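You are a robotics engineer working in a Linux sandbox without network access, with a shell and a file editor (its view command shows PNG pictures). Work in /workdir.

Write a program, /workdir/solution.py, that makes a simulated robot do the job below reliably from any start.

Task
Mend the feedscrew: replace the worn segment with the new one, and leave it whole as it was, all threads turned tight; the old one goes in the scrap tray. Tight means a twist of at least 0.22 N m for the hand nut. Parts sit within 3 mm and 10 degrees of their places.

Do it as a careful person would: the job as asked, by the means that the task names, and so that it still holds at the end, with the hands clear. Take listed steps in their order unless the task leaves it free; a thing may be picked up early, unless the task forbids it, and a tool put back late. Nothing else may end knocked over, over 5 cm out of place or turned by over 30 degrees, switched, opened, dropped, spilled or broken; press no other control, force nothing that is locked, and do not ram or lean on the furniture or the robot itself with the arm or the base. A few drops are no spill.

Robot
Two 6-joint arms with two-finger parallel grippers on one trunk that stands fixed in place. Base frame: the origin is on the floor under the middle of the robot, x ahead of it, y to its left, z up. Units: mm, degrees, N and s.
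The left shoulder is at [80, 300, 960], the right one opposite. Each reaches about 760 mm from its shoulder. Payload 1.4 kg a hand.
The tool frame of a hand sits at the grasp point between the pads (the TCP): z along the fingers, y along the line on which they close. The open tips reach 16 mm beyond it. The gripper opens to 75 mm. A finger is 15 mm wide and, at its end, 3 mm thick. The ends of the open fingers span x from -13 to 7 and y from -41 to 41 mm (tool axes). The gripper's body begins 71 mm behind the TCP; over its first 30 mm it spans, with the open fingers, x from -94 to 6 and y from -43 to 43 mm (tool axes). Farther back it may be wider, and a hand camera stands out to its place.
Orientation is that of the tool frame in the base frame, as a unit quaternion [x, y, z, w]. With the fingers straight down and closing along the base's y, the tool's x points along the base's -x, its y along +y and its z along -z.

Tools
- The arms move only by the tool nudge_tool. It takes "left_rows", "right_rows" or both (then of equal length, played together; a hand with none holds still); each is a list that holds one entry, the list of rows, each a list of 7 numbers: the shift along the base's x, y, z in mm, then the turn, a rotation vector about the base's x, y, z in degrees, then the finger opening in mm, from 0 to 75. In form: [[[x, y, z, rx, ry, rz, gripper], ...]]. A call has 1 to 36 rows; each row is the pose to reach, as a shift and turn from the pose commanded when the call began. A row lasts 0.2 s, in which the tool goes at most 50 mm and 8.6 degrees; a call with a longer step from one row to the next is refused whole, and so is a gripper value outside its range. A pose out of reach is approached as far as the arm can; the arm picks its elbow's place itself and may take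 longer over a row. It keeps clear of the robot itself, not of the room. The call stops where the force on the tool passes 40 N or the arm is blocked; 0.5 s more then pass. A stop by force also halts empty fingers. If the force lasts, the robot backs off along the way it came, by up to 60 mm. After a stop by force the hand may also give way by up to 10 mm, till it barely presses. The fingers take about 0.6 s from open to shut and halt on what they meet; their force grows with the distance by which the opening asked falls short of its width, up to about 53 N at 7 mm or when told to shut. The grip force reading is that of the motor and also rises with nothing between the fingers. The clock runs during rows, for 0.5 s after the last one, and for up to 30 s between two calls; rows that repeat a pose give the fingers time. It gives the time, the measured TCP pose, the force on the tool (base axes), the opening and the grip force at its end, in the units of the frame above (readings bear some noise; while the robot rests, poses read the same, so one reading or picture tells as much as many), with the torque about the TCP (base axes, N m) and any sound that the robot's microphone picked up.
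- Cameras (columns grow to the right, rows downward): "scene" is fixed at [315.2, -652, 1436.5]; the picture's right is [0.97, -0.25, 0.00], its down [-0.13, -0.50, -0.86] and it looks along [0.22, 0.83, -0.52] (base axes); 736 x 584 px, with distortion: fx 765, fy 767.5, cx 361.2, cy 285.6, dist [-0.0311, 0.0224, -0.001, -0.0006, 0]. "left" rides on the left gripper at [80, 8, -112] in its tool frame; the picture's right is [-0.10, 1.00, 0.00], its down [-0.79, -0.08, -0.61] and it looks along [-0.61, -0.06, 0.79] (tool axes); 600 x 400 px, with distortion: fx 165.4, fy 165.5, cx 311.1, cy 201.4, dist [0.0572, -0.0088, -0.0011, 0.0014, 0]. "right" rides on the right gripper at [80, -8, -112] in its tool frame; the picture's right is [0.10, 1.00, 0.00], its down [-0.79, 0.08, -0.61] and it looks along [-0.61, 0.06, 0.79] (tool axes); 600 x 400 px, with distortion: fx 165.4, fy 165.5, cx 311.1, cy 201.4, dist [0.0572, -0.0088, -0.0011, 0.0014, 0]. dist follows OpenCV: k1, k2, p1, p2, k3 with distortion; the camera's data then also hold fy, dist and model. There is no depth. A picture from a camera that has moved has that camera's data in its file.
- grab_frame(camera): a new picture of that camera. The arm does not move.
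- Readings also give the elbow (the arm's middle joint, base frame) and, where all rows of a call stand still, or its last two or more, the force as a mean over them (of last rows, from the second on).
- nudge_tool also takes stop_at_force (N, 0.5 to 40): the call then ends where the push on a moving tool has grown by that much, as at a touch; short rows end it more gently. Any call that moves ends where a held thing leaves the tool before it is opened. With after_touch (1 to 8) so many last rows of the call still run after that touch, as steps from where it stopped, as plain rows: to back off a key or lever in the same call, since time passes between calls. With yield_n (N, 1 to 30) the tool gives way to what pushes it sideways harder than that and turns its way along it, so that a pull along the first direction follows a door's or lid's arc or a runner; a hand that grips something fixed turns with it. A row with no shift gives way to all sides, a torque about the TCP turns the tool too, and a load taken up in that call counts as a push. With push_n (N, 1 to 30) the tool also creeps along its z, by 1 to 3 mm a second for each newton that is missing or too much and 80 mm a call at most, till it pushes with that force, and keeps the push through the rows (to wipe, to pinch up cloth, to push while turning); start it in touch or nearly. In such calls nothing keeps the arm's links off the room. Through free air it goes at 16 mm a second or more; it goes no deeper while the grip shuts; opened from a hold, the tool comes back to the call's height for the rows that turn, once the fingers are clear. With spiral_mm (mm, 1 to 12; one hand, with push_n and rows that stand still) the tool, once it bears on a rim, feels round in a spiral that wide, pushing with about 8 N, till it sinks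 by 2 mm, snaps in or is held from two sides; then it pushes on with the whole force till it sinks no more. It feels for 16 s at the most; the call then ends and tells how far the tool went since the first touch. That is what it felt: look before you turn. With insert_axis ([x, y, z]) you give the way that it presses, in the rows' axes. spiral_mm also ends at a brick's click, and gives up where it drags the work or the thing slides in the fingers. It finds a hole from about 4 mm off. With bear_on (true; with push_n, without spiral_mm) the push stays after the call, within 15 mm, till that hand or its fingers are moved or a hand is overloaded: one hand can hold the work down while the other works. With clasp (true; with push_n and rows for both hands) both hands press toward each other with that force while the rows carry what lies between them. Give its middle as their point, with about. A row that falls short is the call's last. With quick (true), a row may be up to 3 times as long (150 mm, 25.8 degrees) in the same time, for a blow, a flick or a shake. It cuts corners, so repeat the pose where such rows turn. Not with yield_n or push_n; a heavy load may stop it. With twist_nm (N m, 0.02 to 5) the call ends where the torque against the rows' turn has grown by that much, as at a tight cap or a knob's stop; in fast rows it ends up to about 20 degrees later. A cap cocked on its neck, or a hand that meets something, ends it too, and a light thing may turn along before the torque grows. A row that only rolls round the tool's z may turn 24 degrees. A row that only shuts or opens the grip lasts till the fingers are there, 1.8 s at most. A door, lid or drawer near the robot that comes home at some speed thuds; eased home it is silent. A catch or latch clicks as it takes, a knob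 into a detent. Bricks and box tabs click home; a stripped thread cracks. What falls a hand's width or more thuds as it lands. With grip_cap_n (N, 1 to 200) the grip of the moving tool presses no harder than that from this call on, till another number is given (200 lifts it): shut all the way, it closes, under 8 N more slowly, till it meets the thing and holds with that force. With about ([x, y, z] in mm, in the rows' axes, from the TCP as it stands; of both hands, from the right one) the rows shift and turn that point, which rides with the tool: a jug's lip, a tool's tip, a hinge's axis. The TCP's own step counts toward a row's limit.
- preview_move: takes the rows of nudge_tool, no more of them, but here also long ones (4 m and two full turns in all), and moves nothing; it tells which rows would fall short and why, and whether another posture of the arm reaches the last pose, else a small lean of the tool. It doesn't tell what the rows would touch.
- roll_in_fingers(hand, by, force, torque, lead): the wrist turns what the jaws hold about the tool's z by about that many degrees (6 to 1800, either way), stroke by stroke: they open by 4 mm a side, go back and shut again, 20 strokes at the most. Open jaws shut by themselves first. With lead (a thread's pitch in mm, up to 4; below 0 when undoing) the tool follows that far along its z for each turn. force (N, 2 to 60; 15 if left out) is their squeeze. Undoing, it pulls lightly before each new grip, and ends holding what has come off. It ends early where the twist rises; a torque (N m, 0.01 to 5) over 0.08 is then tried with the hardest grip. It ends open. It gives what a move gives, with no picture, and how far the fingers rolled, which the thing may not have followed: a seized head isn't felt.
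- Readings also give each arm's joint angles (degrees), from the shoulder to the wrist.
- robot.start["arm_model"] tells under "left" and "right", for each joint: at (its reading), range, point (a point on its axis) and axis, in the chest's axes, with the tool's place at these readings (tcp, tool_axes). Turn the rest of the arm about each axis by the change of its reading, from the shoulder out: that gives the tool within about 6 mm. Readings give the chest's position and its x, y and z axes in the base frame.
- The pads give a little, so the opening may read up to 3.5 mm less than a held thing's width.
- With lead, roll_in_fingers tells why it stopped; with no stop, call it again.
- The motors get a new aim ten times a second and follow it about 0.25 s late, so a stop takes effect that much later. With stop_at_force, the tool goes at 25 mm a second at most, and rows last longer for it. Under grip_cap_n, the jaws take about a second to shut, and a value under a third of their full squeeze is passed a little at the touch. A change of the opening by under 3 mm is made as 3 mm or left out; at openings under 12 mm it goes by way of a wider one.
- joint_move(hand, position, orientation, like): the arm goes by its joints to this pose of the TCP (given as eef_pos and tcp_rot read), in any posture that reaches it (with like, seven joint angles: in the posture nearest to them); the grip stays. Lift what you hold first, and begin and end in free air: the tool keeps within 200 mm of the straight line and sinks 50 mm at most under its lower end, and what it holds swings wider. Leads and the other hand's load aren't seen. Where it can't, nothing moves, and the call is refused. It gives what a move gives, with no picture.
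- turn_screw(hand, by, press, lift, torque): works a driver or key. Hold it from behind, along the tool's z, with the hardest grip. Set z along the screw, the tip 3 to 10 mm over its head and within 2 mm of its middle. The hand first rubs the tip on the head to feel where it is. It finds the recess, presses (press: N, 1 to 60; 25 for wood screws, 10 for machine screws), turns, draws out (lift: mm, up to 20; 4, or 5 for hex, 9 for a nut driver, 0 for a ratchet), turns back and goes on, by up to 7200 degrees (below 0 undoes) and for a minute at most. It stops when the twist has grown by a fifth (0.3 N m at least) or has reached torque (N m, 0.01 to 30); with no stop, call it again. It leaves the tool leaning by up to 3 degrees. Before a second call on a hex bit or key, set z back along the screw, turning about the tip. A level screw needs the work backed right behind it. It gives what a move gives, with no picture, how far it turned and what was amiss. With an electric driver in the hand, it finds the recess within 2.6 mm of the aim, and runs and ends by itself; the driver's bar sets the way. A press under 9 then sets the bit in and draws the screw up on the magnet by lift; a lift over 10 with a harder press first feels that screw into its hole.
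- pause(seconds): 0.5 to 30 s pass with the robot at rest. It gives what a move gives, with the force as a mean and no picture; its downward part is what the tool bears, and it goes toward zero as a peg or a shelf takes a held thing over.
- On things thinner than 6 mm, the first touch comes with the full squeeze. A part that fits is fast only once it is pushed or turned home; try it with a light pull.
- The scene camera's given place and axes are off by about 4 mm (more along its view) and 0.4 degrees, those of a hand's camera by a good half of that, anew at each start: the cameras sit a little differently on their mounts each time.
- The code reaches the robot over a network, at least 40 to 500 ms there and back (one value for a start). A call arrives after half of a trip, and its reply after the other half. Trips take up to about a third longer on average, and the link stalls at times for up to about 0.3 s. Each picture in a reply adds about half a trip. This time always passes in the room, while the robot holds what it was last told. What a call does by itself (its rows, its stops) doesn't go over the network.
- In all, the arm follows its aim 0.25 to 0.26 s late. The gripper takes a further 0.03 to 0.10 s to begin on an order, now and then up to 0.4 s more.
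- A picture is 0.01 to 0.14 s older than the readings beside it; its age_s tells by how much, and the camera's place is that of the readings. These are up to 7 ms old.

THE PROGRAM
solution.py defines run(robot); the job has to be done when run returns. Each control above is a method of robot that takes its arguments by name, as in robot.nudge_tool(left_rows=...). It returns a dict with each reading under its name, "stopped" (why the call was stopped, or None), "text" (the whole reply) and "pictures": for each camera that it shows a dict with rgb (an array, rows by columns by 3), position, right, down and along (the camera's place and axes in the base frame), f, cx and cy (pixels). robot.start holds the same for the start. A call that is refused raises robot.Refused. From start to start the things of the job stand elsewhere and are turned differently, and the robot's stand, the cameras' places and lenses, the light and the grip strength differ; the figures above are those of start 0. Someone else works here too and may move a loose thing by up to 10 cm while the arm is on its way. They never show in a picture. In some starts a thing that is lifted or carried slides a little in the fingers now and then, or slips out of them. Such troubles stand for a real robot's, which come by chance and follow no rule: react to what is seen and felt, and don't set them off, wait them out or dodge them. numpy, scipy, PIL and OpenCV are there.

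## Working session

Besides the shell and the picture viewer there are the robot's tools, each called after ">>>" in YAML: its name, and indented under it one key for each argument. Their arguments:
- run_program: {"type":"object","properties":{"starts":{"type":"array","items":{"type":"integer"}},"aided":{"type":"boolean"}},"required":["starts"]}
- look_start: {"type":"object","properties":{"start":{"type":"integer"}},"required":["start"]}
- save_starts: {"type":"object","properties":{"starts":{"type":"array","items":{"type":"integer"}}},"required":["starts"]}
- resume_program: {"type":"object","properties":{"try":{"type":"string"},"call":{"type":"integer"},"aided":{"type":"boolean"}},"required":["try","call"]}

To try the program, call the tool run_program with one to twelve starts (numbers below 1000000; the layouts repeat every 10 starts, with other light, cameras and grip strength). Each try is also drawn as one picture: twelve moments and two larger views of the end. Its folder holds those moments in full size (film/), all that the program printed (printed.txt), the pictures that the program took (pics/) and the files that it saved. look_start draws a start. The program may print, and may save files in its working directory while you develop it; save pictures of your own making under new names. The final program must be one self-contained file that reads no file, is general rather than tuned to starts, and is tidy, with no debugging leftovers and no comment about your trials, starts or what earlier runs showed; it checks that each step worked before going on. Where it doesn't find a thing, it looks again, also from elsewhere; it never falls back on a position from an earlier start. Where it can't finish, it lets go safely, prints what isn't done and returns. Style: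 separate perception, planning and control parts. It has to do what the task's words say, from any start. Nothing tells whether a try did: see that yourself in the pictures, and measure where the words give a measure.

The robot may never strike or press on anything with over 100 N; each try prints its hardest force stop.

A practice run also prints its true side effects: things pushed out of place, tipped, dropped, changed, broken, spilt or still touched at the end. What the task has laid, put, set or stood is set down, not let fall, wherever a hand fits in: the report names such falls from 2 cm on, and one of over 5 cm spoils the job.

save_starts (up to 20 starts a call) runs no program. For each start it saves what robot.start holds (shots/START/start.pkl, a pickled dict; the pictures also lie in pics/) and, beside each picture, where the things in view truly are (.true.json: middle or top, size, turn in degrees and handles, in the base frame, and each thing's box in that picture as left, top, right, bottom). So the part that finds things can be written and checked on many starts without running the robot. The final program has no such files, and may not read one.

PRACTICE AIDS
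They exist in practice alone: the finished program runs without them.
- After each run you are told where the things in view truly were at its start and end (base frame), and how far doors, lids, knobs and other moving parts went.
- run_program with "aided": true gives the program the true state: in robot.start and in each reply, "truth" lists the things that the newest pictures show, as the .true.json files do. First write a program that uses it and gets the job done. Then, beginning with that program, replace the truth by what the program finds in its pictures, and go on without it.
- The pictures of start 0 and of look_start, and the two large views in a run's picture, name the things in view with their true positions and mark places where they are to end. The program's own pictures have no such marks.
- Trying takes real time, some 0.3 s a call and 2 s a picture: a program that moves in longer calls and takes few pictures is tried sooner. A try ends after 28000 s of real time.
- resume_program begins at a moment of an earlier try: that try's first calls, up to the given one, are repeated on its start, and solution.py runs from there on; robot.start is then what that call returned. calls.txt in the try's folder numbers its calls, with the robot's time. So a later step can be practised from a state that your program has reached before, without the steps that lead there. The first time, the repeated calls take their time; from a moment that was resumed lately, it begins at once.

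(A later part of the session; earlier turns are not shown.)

View /workdir/v/b.png

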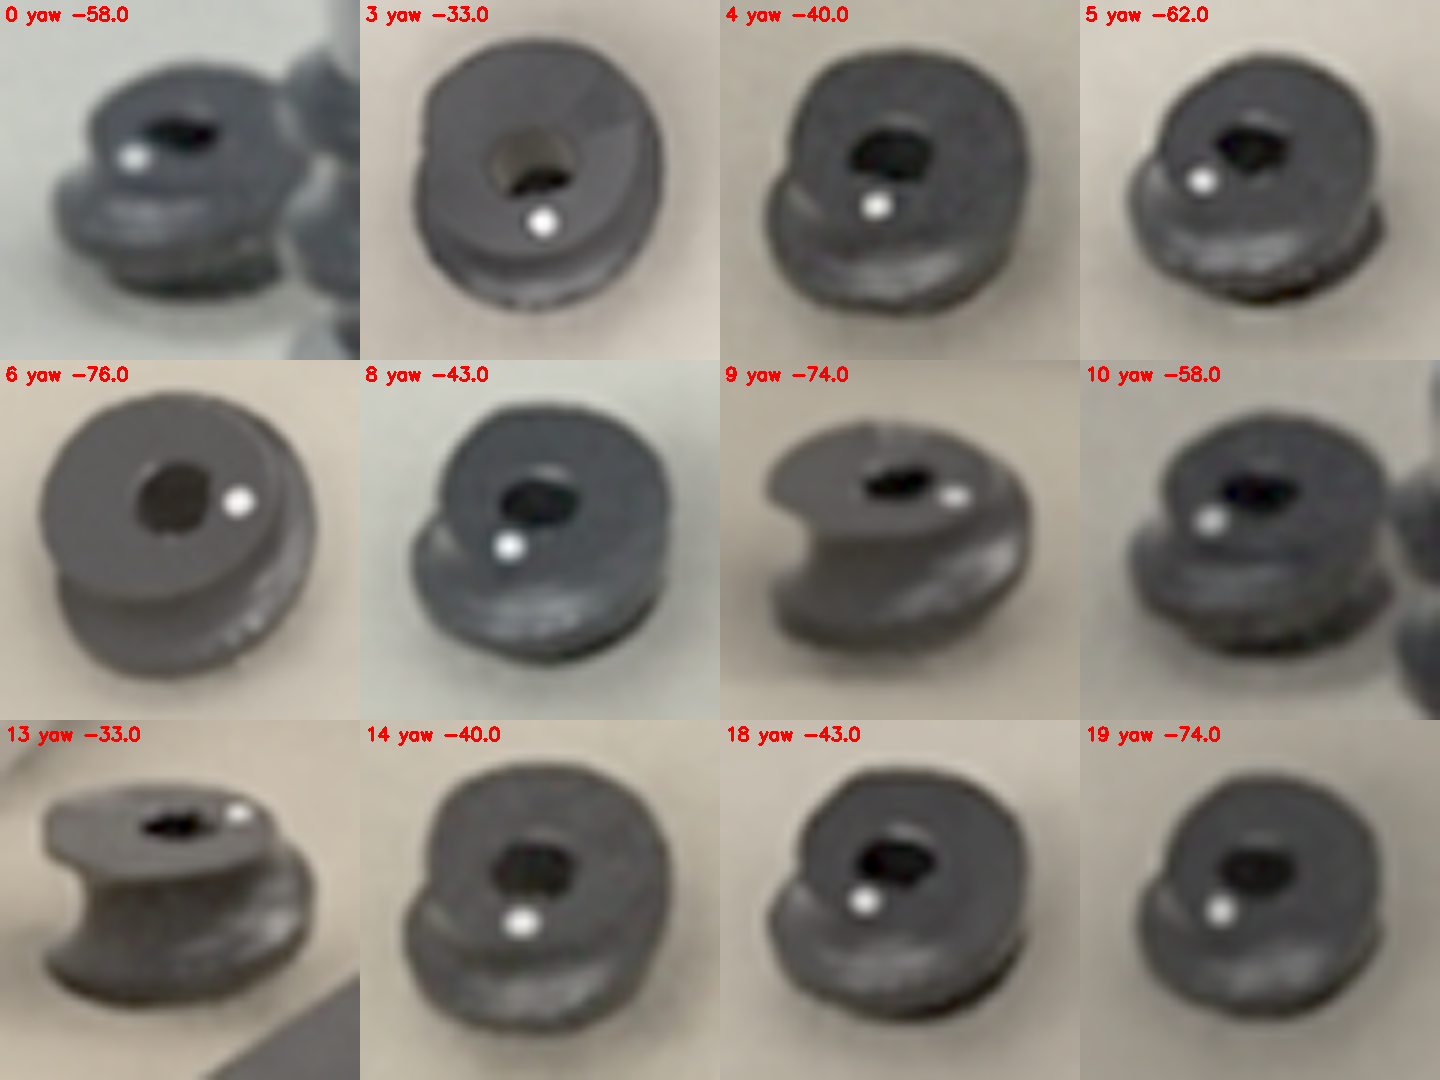

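View /workdir/v/c.png

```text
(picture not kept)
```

```bash
cd /workdir; cat > kin.py <<'E'
import numpy as np, pickle, json
from scipy.spatial.transform import Rotation as Rot
J=[0,1,3,4,5,6]
def rot(v): return Rot.from_rotvec(v).as_matrix()
class Kin:
    def __init__(s,start,hand):
        m=start['arm_model'][hand]
        s.at=np.array(m['at'])[J]; s.rng=np.array(m['range'])[J]
        C=np.array(start['chest axes']).T; c=np.array(start['chest position'])
        s.pt=np.array(m['point'])[J]@C.T+c; s.ax=np.array(m['axis'])[J]@C.T
        s.ax/=np.linalg.norm(s.ax,axis=1)[:,None]
        s.tcp=C@np.array(m['tcp'])+c; s.R0=Rot.from_matrix(C@np.array(m['tool_axes']).T).as_matrix()
    def fk(s,q,jac=False):
        R=np.eye(3);t=np.zeros(3);P=[];A=[]
        for i in range(6):
            a=s.ax[i];p=s.pt[i];th=np.radians(q[i]-s.at[i])
            K=np.array([[0,-a[2],a[1]],[a[2],0,-a[0]],[-a[1],a[0],0]])
            Ri=np.eye(3)+np.sin(th)*K+(1-np.cos(th))*K@K
            P.append(R@p+t);A.append(R@a)
            t=t+R@(p-Ri@p);R=R@Ri
        x=R@s.tcp+t;Q=R@s.R0
        if not jac: return x,Q
        P=np.array(P);A=np.array(A)
        return x,Q,np.vstack([np.cross(A,x-P).T,A.T]),P
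    def ik(s,x,Q,q=None,margin=0):
        q=np.array(s.at if q is None else q,float)
        for it in range(60):
            y,R,Jm,_=s.fk(q,True)
            e=np.r_[x-y,200*Rot.from_matrix(Q@R.T).as_rotvec()]
            if np.linalg.norm(e)<0.05: return q,0.
            Jm=Jm*np.r_[1,1,1,200,200,200][:,None]
            d=np.degrees(np.linalg.solve(Jm.T@Jm+25*np.eye(6),Jm.T@e))
            d*=min(1,20/np.abs(d).max())
            lo=s.rng[:,0]+margin; lo[2]=max(lo[2],16+margin)
            q=np.clip(q+d,lo,s.rng[:,1]-margin)
        return q,np.linalg.norm(e)
def tool(az,tilt):
    """az: heading of tool -x (deg); tilt>0: fingers point along heading"""
    return rot([0,0,np.radians(az)])@rot([0,-np.radians(tilt),0])@np.diag([-1.,1,-1])
def start(i): return pickle.load(open(f'/workdir/shots/{i}/start.pkl','rb'))
E
cat > reach.py <<'E'
from kin import *
k=Kin(start(0),'left')
for r in (440,480,506):
  for z in (935,):
    print('r',r,'z',z,' rows tilt, cols az -130..130 step 10')
    for t in (-45,-35,-25,-15,-8,0,8,15,25,35,45,60):
        s=''
        for az in range(-130,131,10):
            q,e=k.ik(np.array([60+r,300,z]),tool(az,t),[0,40,80,60,90,-az*0.8])
            s+='#' if e<1 else '.'
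        print(f'{t:4d}',s)
E
python3 reach.py
```

```text
r 440 z 935  rows tilt, cols az -130..130 step 10
 -45 ...#...................#...
 -35 ...##.................#....
 -25 ...##.................#....
 -15 ...###...............##....
  -8 ...###...............##....
   0 ...######.........#####....
   8 ...####################....
  15 ...####################....
  25 ....###################....
  35 ....###################....
  45 .....#################.....
  60 .....#################.....
r 480 z 935  rows tilt, cols az -130..130 step 10
 -45 ...#...................#...
 -35 ...#.......................
 -25 ...#.......................
 -15 ...#.......................
  -8 ...#.......................
   0 ...........................
   8 ...........................
  15 ......###############......
  25 .....#################.....
  35 .....#################.....
  45 .....#################.....
  60 .....#################.....
r 506 z 935  rows tilt, cols az -130..130 step 10
 -45 ...........................
 -35 ...........................
 -25 ...........................
 -15 ...........................
  -8 ...........................
   0 ...........................
   8 ...........................
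  15 ............###............
  25 .......#############.......
  35 ......###############......
  45 ......###############......
  60 ......###############......
```

```bash
cd /workdir; cat > devlib.py <<'E'
import numpy as np, pickle, json, cv2
from scipy.spatial.transform import Rotation as Rot
def rot(v): return Rot.from_rotvec(v).as_matrix()
def rvec(R): return np.degrees(Rot.from_matrix(R).as_rotvec())
def tool(az,tilt):
    return rot([0,0,np.radians(az)])@rot([0,-np.radians(tilt),0])@np.diag([-1.,1,-1])
def aztilt(R):
    y=R[:,1]; az=np.degrees(np.arctan2(-y[0],y[1])); M=rot([0,0,-np.radians(az)])@R
    return az,np.degrees(np.arctan2(M[0,2],-M[2,2])),np.degrees(np.arcsin(y[2]))
def f1(v): return '['+' '.join(f'{x:.1f}' for x in v)+']'
LOG=[]
class Arm:
    def __init__(s,robot,hand='left'):
        s.robot=robot;s.hand=hand;s.r=robot.start;s.w=75. if s.width>70 else 0.
    @property
    def p(s): return np.array(s.r[s.hand+'_eef_pos'],float)
    @property
    def R(s): return Rot.from_quat(s.r[s.hand+'_tcp_rot']).as_matrix()
    @property
    def width(s): return s.r[s.hand+'_width']
    def show(s,tag=''):
        r=s.r;h=s.hand
        print(f"{tag} t={r['time_s']:.1f} p={f1(s.p)} azt={f1(aztilt(s.R))} F={f1(r[h+'_contact_force'])} M={r[h+'_moment']} w={s.width} g={r[h+'_gripper_force']} stop={r['stopped']}", {k:v for k,v in r.items() if 'sound' in k} or '')
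    def rows(s,rows,tag='',**kw):
        s.r=s.robot.nudge_tool(**{s.hand+'_rows':[[list(map(float,r)) for r in rows]]},**kw)
        s.w=rows[-1][6]
        LOG.append(dict(kind='move',tag=tag,rows=rows,kw=kw,r={k:v for k,v in s.r.items() if k!='pictures'}))
        if tag: s.show(tag)
        return s.r
    def rel(s,d=(0,0,0),rv=(0,0,0),w=None,step=35,astep=7,hold=1,tag='',**kw):
        d=np.array(d,float);rv=np.array(rv,float);w=s.w if w is None else w
        n=int(max(1,np.ceil(np.linalg.norm(d)/step),np.ceil(np.linalg.norm(rv)/astep)))
        rows=[[*(d*k/n),*(rv*k/n),w] for k in range(1,n+1)]
        return s.rows(rows+[rows[-1]]*hold,tag=tag,**kw)
    def to(s,p,R=None,**kw):
        return s.rel(np.array(p)-s.p,rvec(R@s.R.T) if R is not None else (0,0,0),**kw)
    def pic(s,cam,tag=''):
        r=s.robot.grab_frame(camera=cam)
        LOG.append(dict(kind='pic',tag=tag,cam=cam,pic=r['pictures'][cam],r={k:v for k,v in s.r.items() if k!='pictures'},truth=r.get('truth')))
        return r
def save(): pickle.dump(LOG,open('log.pkl','wb'))
def thing(r,name): return [t for t in r['truth'] if t['name']==name and 'centre' in t]
def run(robot):
    try: exp(robot)
    finally: save()
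E
cat > e1.py <<'E'
def exp(robot):
    a=Arm(robot)
    m=np.array(thing(robot.start,'mandrel')[0]['centre']);m[2]=0
    az0=np.degrees(np.arctan2(m[1]-300,m[0]-60))
    u=lambda az:np.array([np.cos(np.radians(az)),np.sin(np.radians(az)),0])
    r=a.rel((-20,0,80),tag='up'); print(r['text']); print([k for k in r],list(r['pictures']))
    d=m+[0,0,935]-a.p
    print(robot.preview_move(left_rows=[[[*d,*rvec(tool(az0,0)@a.R.T),75]]])['text'])
    print(robot.preview_move(left_rows=[[[*d,*rvec(tool(az0+90,0)@a.R.T),75]]])['text'])
    for daz,t,back,z in [(0,20,40,965),(0,30,0,965),(0,45,0,965),(40,45,0,965),(70,35,0,965),(-40,45,0,965),(-70,35,0,965),(0,35,0,965),(0,35,70,930),(0,45,70,880),(0,45,70,830),(0,25,80,830),(0,25,80,960)]:
        for k in range(2): a.to(m+[0,0,z]-back*u(az0+daz),tool(az0+daz,t),tag=f'{daz} {t} {back} {z} goal {f1(m+[0,0,z]-back*u(az0+daz))} {az0+daz:.1f}')
        r=a.pic('left',f'{daz}_{t}_{back}_{z}')
        if daz==0 and t==45: a.pic('scene')
    print(r['text'])
E
cat devlib.py e1.py > solution.py
```

```text
(no output)
```

>>> run_program:
  starts: [4]
  aided: true

```text
start 4: the program ran to its end; ended at 42 s after 45 calls; force stops 0; side effects: none; picture: runs/002_start4/film.png
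truly, at the start (base frame, mm): mandrel middle [517.0, 151.0, 826.0], turned -110.0 degrees; segment middle [517.0, 151.0, 782.0], turned -110.0 degrees; segment middle [347.0, 271.0, 754.0], turned -40.0 degrees; segment middle [517.0, 151.0, 839.0], turned -110.0 degrees; segment middle [517.0, 151.0, 867.0], turned -110.0 degrees; end collar middle [517.0, 151.0, 889.0], turned -110.0 degrees; hand nut middle [517.0, 151.0, 909.0], turned -110.0 degrees; worn segment middle [517.0, 151.0, 810.0], turned -110.0 degrees; scrap tray top [567.0, -25.0, 744.0], turned -86.0 degrees; green plug middle [607.0, 385.0, 747.0], turned -180.0 degrees; lab bottle middle [620.0, -400.0, 938.0], turned -90.0 degrees; lab beaker middle [450.0, -510.0, 917.0], turned -90.0 degrees; yellow plug middle [649.0, 377.0, 747.0], turned 0.0 degrees; scrap tray middle [567.0, -25.0, 754.0], turned -86.0 degrees; top left counter drawer middle [522.0, -570.0, 744.0], slid to 0.0 (shut 0.0, open 445.0); leaflet middle [767.0, 98.0, 873.0], turned -90.0 degrees
truly, at the end (base frame, mm): mandrel middle [517.0, 151.0, 826.0], turned -110.0 degrees; segment middle [517.0, 151.0, 782.0], turned -110.0 degrees; segment middle [347.0, 271.0, 754.0], turned -40.0 degrees; segment middle [517.0, 151.0, 839.0], turned -110.0 degrees; segment middle [517.0, 151.0, 867.0], turned -110.0 degrees; end collar middle [517.0, 151.0, 889.0], turned -110.0 degrees; hand nut middle [517.0, 151.0, 909.0], turned -110.0 degrees; worn segment middle [517.0, 151.0, 810.0], turned -110.0 degrees; scrap tray top [567.0, -25.0, 744.0], turned -86.0 degrees; lab bottle middle [620.0, -400.0, 938.0], turned -90.0 degrees; lab beaker middle [450.0, -510.0, 917.0], turned -90.0 degrees; scrap tray middle [567.0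, -25.0, 754.0], turned -86.0 degrees; cap middle [620.0, -400.0, 999.0], turned -90.0 degrees; green plug middle [607.0, 385.0, 747.0], turned -180.0 degrees; leaflet middle [767.0, 98.0, 873.0], turned -90.0 degrees; yellow plug middle [649.0, 377.0, 747.0], turned 0.0 degrees
truly, parts that move: top left counter drawer slides from 0 (shut) to 445 (open) mm: 0 at the start, 0 to 0 on the way, 0 at the end
[517.0 151.0 965.0] -58.1 t=20.0 p=[516.6 151.3 965.2] azt=[-57.4 44.7 0.3] F=[0.4 -0.8 -0.3] M=[0.06, 0.0, 0.1] w=74.9 g=0.1 stop=None 
-40 45 0 965 goal [517.0 151.0 965.0] -58.1 t=21.0 p=[516.3 151.0 965.2] azt=[-58.1 44.6 0.1] F=[-4.4 -0.2 -2.0] M=[0.02, -0.03, 0.04] w=74.9 g=0.0 stop=None 
-70 35 0 965 goal [517.0 151.0 965.0] -88.1 t=23.1 p=[518.2 153.7 967.0] azt=[-87.7 35.6 -0.1] F=[-0.4 0.3 0.0] M=[0.0, 0.03, 0.03] w=74.9 g=0.0 stop=None 
-70 35 0 965 goal [517.0 151.0 965.0] -88.1 t=24.1 p=[518.0 151.4 966.3] azt=[-88.2 35.2 -0.1] F=[1.7 0.2 1.8] M=[-0.07, 0.04, 0.01] w=74.9 g=0.0 stop=None 
0 35 0 965 goal [517.0 151.0 965.0] -18.1 t=27.3 p=[515.9 151.0 952.6] azt=[-18.5 33.4 -0.9] F=[3.2 -0.4 1.3] M=[0.01, 0.02, -0.07] w=74.9 g=0.0 stop=None 
0 35 0 965 goal [517.0 151.0 965.0] -18.1 t=28.3 p=[516.3 150.4 965.0] azt=[-18.3 35.0 -0.0] F=[3.9 -1.1 0.8] M=[-0.03, 0.05, -0.07] w=74.9 g=0.1 stop=None 
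0 35 70 930 goal [450.4 172.7 930.0] -18.1 t=29.9 p=[451.1 172.5 932.6] azt=[-18.1 35.1 0.5] F=[3.8 0.0 1.0] M=[-0.02, 0.11, -0.08] w=74.9 g=0.1 stop=None 
0 35 70 930 goal [450.4 172.7 930.0] -18.1 t=30.9 p=[450.2 172.8 930.4] azt=[-18.0 34.9 0.4] F=[3.0 -0.7 0.6] M=[0.04, 0.07, -0.06] w=74.9 g=0.0 stop=None 
0 45 70 880 goal [450.4 172.7 880.0] -18.1 t=32.3 p=[452.1 172.5 883.5] azt=[-17.6 46.0 -0.0] F=[3.1 -1.3 0.7] M=[0.08, 0.04, 0.01] w=74.9 g=0.0 stop=None 
0 45 70 880 goal [450.4 172.7 880.0] -18.1 t=33.3 p=[451.8 172.0 883.2] azt=[-17.8 45.8 -0.2] F=[-0.8 0.0 0.1] M=[0.01, -0.02, 0.03] w=74.9 g=0.0 stop=None 
0 45 70 830 goal [450.4 172.7 830.0] -18.1 t=34.8 p=[449.0 172.3 832.1] azt=[-18.0 44.6 -0.2] F=[0.2 -0.7 2.4] M=[0.02, 0.05, 0.09] w=74.9 g=0.1 stop=None 
0 45 70 830 goal [450.4 172.7 830.0] -18.1 t=35.8 p=[450.3 172.3 830.5] azt=[-18.1 45.0 -0.1] F=[-0.5 -1.6 2.6] M=[0.03, 0.04, 0.04] w=74.9 g=0.1 stop=None 
0 25 80 830 goal [440.9 175.8 830.0] -18.1 t=37.6 p=[439.5 175.8 827.2] azt=[-18.4 25.2 -0.1] F=[-4.1 1.5 -0.6] M=[0.01, -0.07, 0.02] w=74.9 g=0.1 stop=None 
0 25 80 830 goal [440.9 175.8 830.0] -18.1 t=38.6 p=[441.2 175.5 830.2] azt=[-18.3 25.1 0.1] F=[-3.5 0.8 0.1] M=[-0.05, -0.04, -0.05] w=74.9 g=0.1 stop=None 
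0 25 80 960 goal [440.9 175.8 960.0] -18.1 t=40.4 p=[439.7 177.1 947.9] azt=[-18.3 23.4 0.0] F=[-1.4 -0.2 -2.4] M=[-0.02, -0.05, -0.06] w=74.9 g=0.0 stop=None 
0 25 80 960 goal [440.9 175.8 960.0] -18.1 t=41.4 p=[441.8 176.1 960.1] azt=[-18.1 25.0 0.0] F=[-0.4 -1.2 -3.2] M=[0.0, -0.09, -0.02] w=74.9 g=0.0 stop=None 
taken
```

```bash
cd /workdir; ls runs/002_start4 runs/002_start4/pics | head -60; head -48 runs/002_start4/printed.txt | cut -c1-260; head -5 runs/002_start4/calls.txt | cut -c1-200; python3 -c "
import pickle,cv2,numpy as np
L=pickle.load(open('runs/002_start4/log.pkl','rb'))
P=[l for l in L if l['kind']=='pic' and l['cam']=='left']
ims=[]
for l in P:
    im=l['pic']['rgb'][:,:,::-1].copy(); cv2.putText(im,l['tag'],(5,20),0,0.6,(0,0,255),2); ims.append(im)
cv2.imwrite('v/a.png',np.vstack([np.hstack([ims[i] for i in r]) for r in ([0,1,2],[4,6,8],[10,11,12])]))
"
```

```text
runs/002_start4:
calls.txt
film
film.png
log.pkl
pics
printed.txt
solution.py

runs/002_start4/pics:
000_left.json
000_left.png
000_right.json
000_right.png
000_scene.json
000_scene.png
006_left.json
006_left.png
010_left.json
010_left.png
013_left.json
013_left.png
014_scene.json
014_scene.png
017_left.json
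017_left.png
021_left.json
021_left.png
025_left.json
025_left.png
028_left.json
028_left.png
032_left.json
032_left.png
035_left.json
035_left.png
039_left.json
039_left.png
040_scene.json
040_scene.png
043_left.json
043_left.png
044_scene.json
044_scene.png
047_left.json
047_left.png
051_left.json
051_left.png
up t=1.4 p=[378.2 304.5 959.3] azt=[0.1 -0.2 0.7] F=[0.0 -0.3 -1.6] M=[-0.04, -0.05, -0.01] w=74.9 g=0.2 stop=None 
time_s: 1.4
left_eef_pos: [378.2, 304.5, 959.3]
left_tcp_rot: [-0.001, 1.0, 0.006, -0.002]
left_contact_force: [0.0, -0.3, -1.6]
left_moment: [-0.04, -0.05, -0.01]
left_width: 74.9
left_gripper_force: 0.2
left_joint angles: [-0.4, 20.2, 0.0, 85.5, 74.6, 90.7, -0.4]
left_elbow: [171.0, 301.1, 1208.0]
right_eef_pos: [389.9, -221.7, 885.4]
right_tcp_rot: [0.006, 1.0, 0.006, 0.006]
right_contact_force: [-0.4, -0.3, 0.0]
right_moment: [0.01, -0.01, -0.03]
right_width: 74.9
right_gripper_force: 0.1
right_joint angles: [11.5, 26.2, 0.0, 93.9, 59.2, 89.4, 12.2]
right_elbow: [194.0, -273.2, 1196.9]
left joints allow a turn about the tool's z of: [120.0, -120.0]
chest position: [0.1, 0.0, 960.0]
chest axes: [[1.0, 0.0, 0.0], [0.0, 1.0, 0.0], [0.0, 0.0, 1.0]]
['stopped', 'text', 'time_s', 'left_eef_pos', 'left_tcp_rot', 'left_contact_force', 'left_moment', 'left_width', 'left_gripper_force', 'left_joint angles', 'left_elbow', 'right_eef_pos', 'right_tcp_rot', 'right_contact_force', 'right_moment', 'right_width', 'r
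left hand would fall short: row 1 (row 1: joint 4 at its end (1 is at the shoulder); short by 68.0 mm and 6.0 degrees; no clear posture reaches the last pose from here; it does with the tool turned by [7.0, -13.0, 0.0] degrees about the base axes)
left hand would fall short: row 1 (row 1: joint 4 at its end (1 is at the shoulder); short by 24.0 mm and 8.0 degrees; no clear posture reaches the last pose from here; it does with the tool turned by [-5.0, -14.0, 0.0] degrees about the base axes)
0 20 40 965 goal [479.0 163.4 965.0] -18.1 t=3.4 p=[474.4 166.4 974.0] azt=[-17.8 20.4 -0.2] F=[-4.2 2.0 -1.0] M=[0.0, 0.07, -0.02] w=74.9 g=0.0 stop=None 
0 20 40 965 goal [479.0 163.4 965.0] -18.1 t=4.4 p=[478.8 163.7 964.9] azt=[-17.8 20.0 -0.1] F=[-7.4 2.1 -3.4] M=[-0.04, 0.01, 0.02] w=74.9 g=0.0 stop=None 
0 30 0 965 goal [517.0 151.0 965.0] -18.1 t=5.8 p=[521.2 149.1 969.1] azt=[-18.0 30.8 0.1] F=[5.8 -0.7 3.1] M=[-0.06, 0.14, 0.02] w=74.9 g=0.1 stop=None 
0 30 0 965 goal [517.0 151.0 965.0] -18.1 t=6.8 p=[517.8 150.4 960.3] azt=[-18.0 29.7 0.0] F=[2.5 0.0 2.6] M=[0.01, 0.01, 0.06] w=74.9 g=0.0 stop=None 
0 45 0 965 goal [517.0 151.0 965.0] -18.1 t=8.4 p=[516.8 151.2 957.5] azt=[-18.4 43.7 0.3] F=[4.8 -1.3 1.0] M=[0.02, 0.07, 0.01] w=74.9 g=0.1 stop=None 
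0 45 0 965 goal [517.0 151.0 965.0] -18.1 t=9.4 p=[516.9 151.0 965.2] azt=[-18.3 44.9 0.2] F=[4.2 -0.4 0.1] M=[0.03, 0.04, -0.04] w=74.9 g=0.1 stop=None 
40 45 0 965 goal [517.0 151.0 965.0] 21.9 t=11.8 p=[517.3 150.9 973.8] azt=[21.6 46.4 -0.6] F=[-3.5 3.3 -0.7] M=[-0.06, -0.04, -0.03] w=74.9 g=0.0 stop=None 
40 45 0 965 goal [517.0 151.0 965.0] 21.9 t=12.8 p=[516.7 151.4 964.4] azt=[21.9 45.4 0.2] F=[-4.0 1.8 -2.0] M=[-0.01, -0.03, -0.02] w=74.9 g=0.1 stop=None 
70 35 0 965 goal [517.0 151.0 965.0] 51.9 t=14.8 p=[517.4 147.9 967.4] azt=[51.6 35.1 0.1] F=[-6.4 3.3 -3.4] M=[0.04, -0.08, -0.04] w=74.9 g=0.0 stop=None 
70 35 0 965 goal [517.0 151.0 965.0] 51.9 t=15.8 p=[516.8 151.1 962.2] azt=[52.2 34.9 0.6] F=[0.3 -2.0 0.5] M=[0.05, 0.0, -0.04] w=74.9 g=0.0 stop=None 
-40 45 0 965 goal [517.0 151.0 965.0] -58.1 t=20.0 p=[516.6 151.3 965.2] azt=[-57.4 44.7 0.3] F=[0.4 -0.8 -0.3] M=[0.06, 0.0, 0.1] w=74.9 g=0.1 stop=None 
-40 45 0 965 goal [517.0 151.0 965.0] -58.1 t=21.0 p=[516.3 151.0 965.2] azt=[-58.1 44.6 0.1] F=[-4.4 -0.2 -2.0] M=[0.02, -0.03, 0.04] w=74.9 g=0.0 stop=None 
-70 35 0 965 goal [517.0 151.0 965.0] -88.1 t=23.1 p=[518.2 153.7 967.0] azt=[-87.7 35.6 -0.1] F=[-0.4 0.3 0.0] M=[0.0, 0.03, 0.03] w=74.9 g=0.0 stop=None 
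-70 35 0 965 goal [517.0 151.0 965.0] -88.1 t=24.1 p=[518.0 151.4 966.3] azt=[-88.2 35.2 -0.1] F=[1.7 0.2 1.8] M=[-0.07, 0.04, 0.01] w=74.9 g=0.0 stop=None 
0 35 0 965 goal [517.0 151.0 965.0] -18.1 t=27.3 p=[515.9 151.0 952.6] azt=[-18.5 33.4 -0.9] F=[3.2 -0.4 1.3] M=[0.01, 0.02, -0.07] w=74.9 g=0.0 stop=None 
0 35 0 965 goal [517.0 151.0 965.0] -18.1 t=28.3 p=[516.3 150.4 965.0] azt=[-18.3 35.0 -0.0] F=[3.9 -1.1 0.8] M=[-0.03, 0.05, -0.07] w=74.9 g=0.1 stop=None 
0 35 70 930 goal [450.4 172.7 930.0] -18.1 t=29.9 p=[451.1 172.5 932.6] azt=[-18.1 35.1 0.5] F=[3.8 0.0 1.0] M=[-0.02, 0.11, -0.08] w=74.9 g=0.1 stop=None 
0 35 70 930 goal [450.4 172.7 930.0] -18.1 t=30.9 p=[450.2 172.8 930.4] azt=[-18.0 34.9 0.4] F=[3.0 -0.7 0.6] M=[0.04, 0.07, -0.06] w=74.9 g=0.0 stop=None 
0 45 70 880 goal [450.4 172.7 880.0] -18.1 t=32.3 p=[452.1 172.5 883.5] azt=[-17.6 46.0 -0.0] F=[3.1 -1.3 0.7] M=[0.08, 0.04, 0.01] w=74.9 g=0.0 stop=None 
0 45 70 880 goal [450.4 172.7 880.0] -18.1 t=33.3 p=[451.8 172.0 883.2] azt=[-17.8 45.8 -0.2] F=[-0.8 0.0 0.1] M=[0.01, -0.02, 0.03] w=74.9 g=0.0 stop=None 
0 45 70 830 goal [450.4 172.7 830.0] -18.1 t=34.8 p=[449.0 172.3 832.1] azt=[-18.0 44.6 -0.2] F=[0.2 -0.7 2.4] M=[0.02, 0.05, 0.09] w=74.9 g=0.1 stop=None 
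0 45 70 830 goal [450.4 172.7 830.0] -18.1 t=35.8 p=[450.3 172.3 830.5] azt=[-18.1 45.0 -0.1] F=[-0.5 -1.6 2.6] M=[0.03, 0.04, 0.04] w=74.9 g=0.1 stop=None 
0 25 80 830 goal [440.9 175.8 830.0] -18.1 t=37.6 p=[439.5 175.8 827.2] azt=[-18.4 25.2 -0.1] F=[-4.1 1.5 -0.6] M=[0.01, -0.07, 0.02] w=74.9 g=0.1 stop=None 
0 25 80 830 goal [440.9 175.8 830.0] -18.1 t=38.6 p=[441.2 175.5 830.2] azt=[-18.3 25.1 0.1] F=[-3.5 0.8 0.1] M=[-0.05, -0.04, -0.05] w=74.9 g=0.1 stop=None 
1 1.4 s nudge_tool
2 1.5 s preview_move
3 1.6 s preview_move
4 3.4 s nudge_tool
5 4.4 s nudge_tool
```

View /workdir/v/a.png

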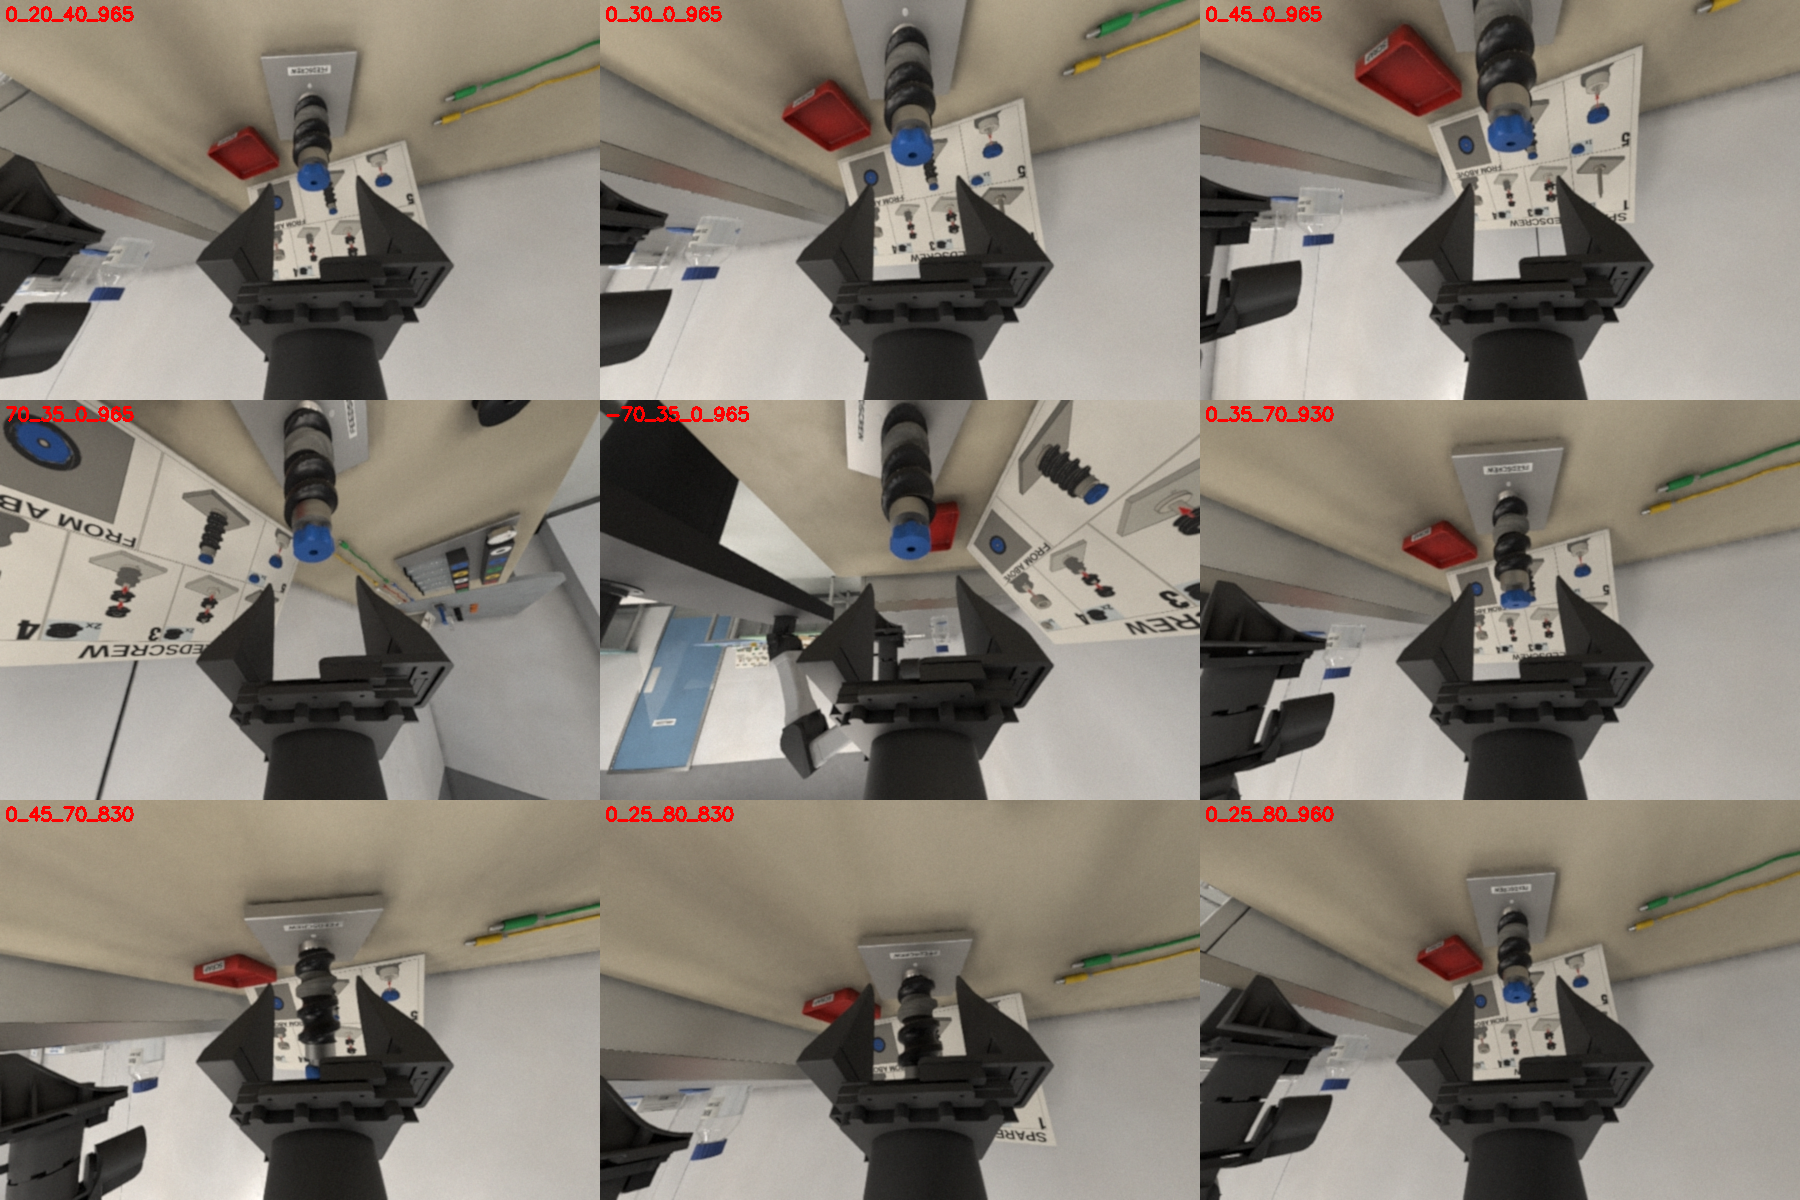

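```bash
cd /workdir; cat > cam.py <<'E'
import numpy as np, cv2, pickle
from scipy.spatial.transform import Rotation as Rot
from scipy.optimize import least_squares
def rot(v): return Rot.from_rotvec(v).as_matrix()
def camRT(p):
    R=np.array([p['right'],p['down'],p['along']],float).T
    return Rot.from_matrix(R).as_matrix(),np.array(p['position'],float)
def proj(p,X,R=None,t=None):
    if R is None: R,t=camRT(p)
    c=(np.atleast_2d(X)-t)@R
    x=c[:,0]/c[:,2];y=c[:,1]/c[:,2];k1,k2,p1,p2,k3=p['dist'];r2=x*x+y*y
    g=1+r2*(k1+r2*(k2+r2*k3))
    return np.c_[p['f']*(x*g+2*p1*x*y+p2*(r2+2*x*x))+p['cx'],p['fy']*(y*g+p1*(r2+2*y*y)+2*p2*x*y)+p['cy']]
def ray(p,uv,R=None):
    if R is None: R,t=camRT(p)
    K=np.array([[p['f'],0,p['cx']],[0,p['fy'],p['cy']],[0,0,1]])
    n=cv2.undistortPointsIter(np.array(uv,float).reshape(-1,1,2),K,np.array(p['dist'],float),None,None,(3,50,1e-9)).reshape(-1,2)
    return np.c_[n,np.ones(len(n))]@R.T
def onz(p,uv,z,R=None,t=None):
    if R is None: R,t=camRT(p)
    d=ray(p,uv,R); return t+d*((z-t[2])/d[:,2])[:,None]
def circ(c,r,z,n=60):
    a=np.linspace(0,2*np.pi,n); return np.c_[c[0]+r*np.cos(a),c[1]+r*np.sin(a),np.full(n,z)]
def sq(c,yaw,h,z,n=12):
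    P=np.array([[h,h],[-h,h],[-h,-h],[h,-h],[h,h]],float)
    P=np.vstack([np.linspace(P[i],P[i+1],n) for i in range(4)])
    return np.c_[P,np.full(len(P),z)]@rot([0,0,np.radians(yaw)]).T+[c[0],c[1],0]
def zoom(p,box,s,curves=(),R=None,t=None,gamma=1.,flip=False):
    l,tp,r,b=box
    M=np.array([[s,0,-l*s+(s-1)/2],[0,s,-tp*s+(s-1)/2]],float)
    im=cv2.warpAffine(p['rgb'][:,:,::-1],M,((r-l)*s,(b-tp)*s),flags=cv2.INTER_CUBIC)
    im=(255*(im/255.)**gamma).astype(np.uint8)
    for C in curves:
        uv=proj(p,C,R,t) if C.shape[1]==3 else C
        uv=uv*s+M[:,2]
        cv2.polylines(im,[np.int32(uv*16)],False,(0,255,0),1,cv2.LINE_AA,4)
    return np.ascontiguousarray(im[::-1,::-1]) if flip else im
def grid(ims,n):
    ims=list(ims)
    while len(ims)%n: ims.append(ims[0]*0)
    return np.vstack([np.hstack(ims[k:k+n]) for k in range(0,len(ims),n)])
def pics(run,cam=None):
    L=pickle.load(open(f'/workdir/runs/{run}/log.pkl','rb'))
    return [l for l in L if l['kind']=='pic' and cam in(None,l['cam'])]
E
python3 -c "
from cam import *
P=pics('002_start4','left')
print(P[0]['truth'][:3])
c=(517,151)
C=[sq(c,-110,65,740),sq(c,-110,65,752),circ(c,19,921),circ(c,19,897),circ(c,19,881),circ(c,27,768)]
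cv2.imwrite('v/a.png',grid([zoom(P[i]['pic'],(230,0,400,230),3,C,flip=True) for i in (0,1,4,8,10,12)],3))
"
```

```text
[{'name': 'mandrel', 'centre': [517.0, 151.0, 826.0], 'size': [130.0, 130.0, 172.0], 'yaw': -110.0, 'tilt': 0, 'foot_top_z': [740.0, 912.0]}, {'name': 'segment', 'centre': [517.0, 151.0, 782.0], 'size': [54.0, 54.0, 28.0], 'yaw': -110.0, 'tilt': 0, 'foot_top_z': [768.0, 796.0]}, {'name': 'segment', 'centre': [347.0, 271.0, 754.0], 'size': [54.0, 54.0, 28.0], 'yaw': -40.0, 'tilt': 0, 'foot_top_z': [740.0, 768.0]}]
```

View /workdir/v/a.png

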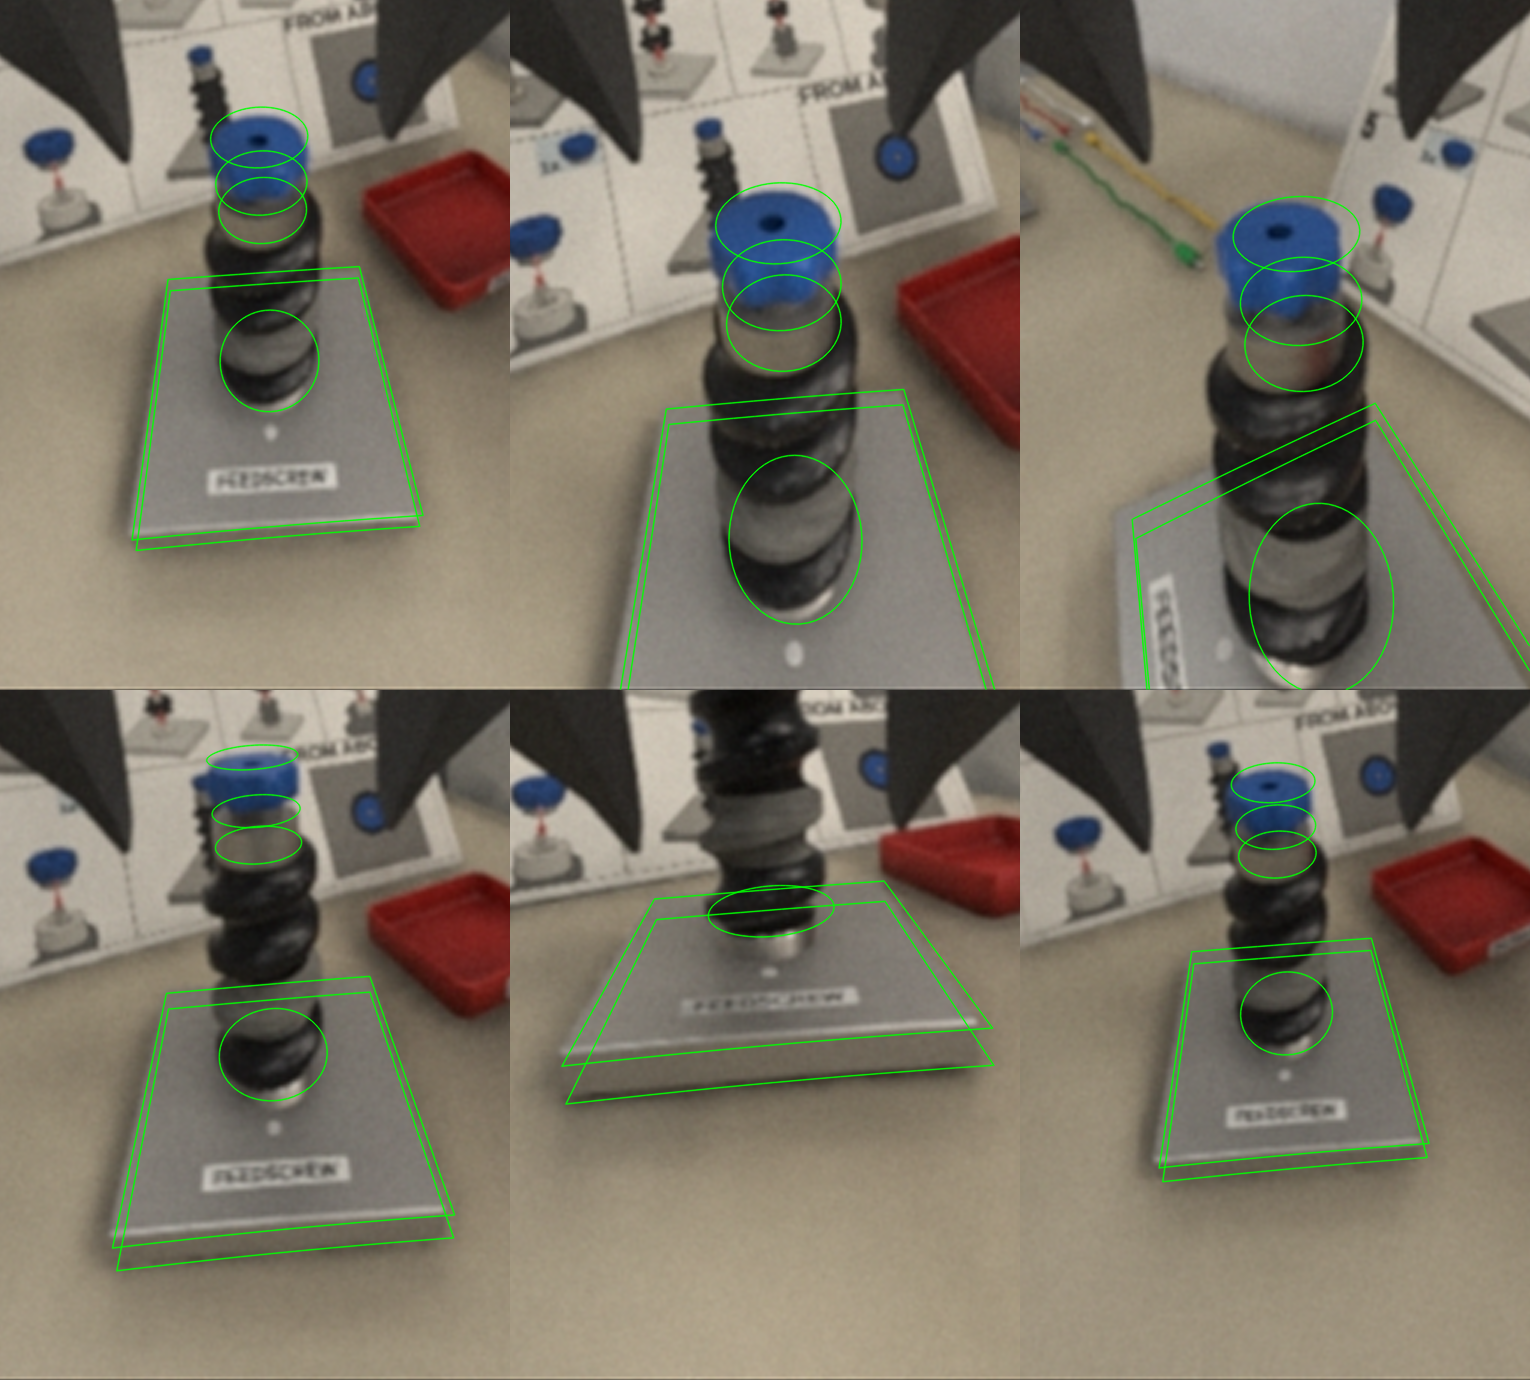

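```bash
cd /workdir; cat >> devlib.py <<'E'
def U(az): return np.array([np.cos(np.radians(az)),np.sin(np.radians(az)),0])
def tr(r,*names):
    for n in names:
        for t in thing(r,n): print('     T',n,t['centre'],'yaw',t['yaw'],'tilt',t['tilt'],t.get('foot_top_z'))
E
cat > e2.py <<'E'
def exp(robot):
    a=Arm(robot)
    m=np.array(thing(robot.start,'mandrel')[0]['centre']);m[2]=0
    az0=np.degrees(np.arctan2(m[1]-300,m[0]-60))
    a.rel((-20,0,80))
    T=30;H=50
    for k in range(2): a.to(m+[0,0,960],tool(az0-H,T),w=55)
    for k in range(2): a.to(m+[0,0,917],tool(az0-H,T),w=55,tag='at',step=15)
    a.pic('left');a.pic('scene')
    for s in range(6):
        r=a.rows([[0,0,0,0,0,0,0]]*2,tag='shut'); tr(r,'hand nut','mandrel')
        if s==0: a.pic('left');a.pic('scene')
        for j in range(2 if s<2 else 1):
            r=a.rel(rv=(0,0,H if s<2 else 2*H),tag='turn',astep=5 if s<2 else 8); tr(r,'hand nut')
        if s==0: a.pic('left');a.pic('scene');print(r['text'][-300:])
        r=a.rows([[0,0,0,0,0,0,55]]*2,tag='open'); tr(r,'hand nut','mandrel')
        a.rel(rv=(0,0,-2*H),tag='back',astep=8)
        a.to(m+[0,0,917],tool(az0-H,T),tag='fix')
E
cat devlib.py e2.py > solution.py
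```

```text
(no output)
```

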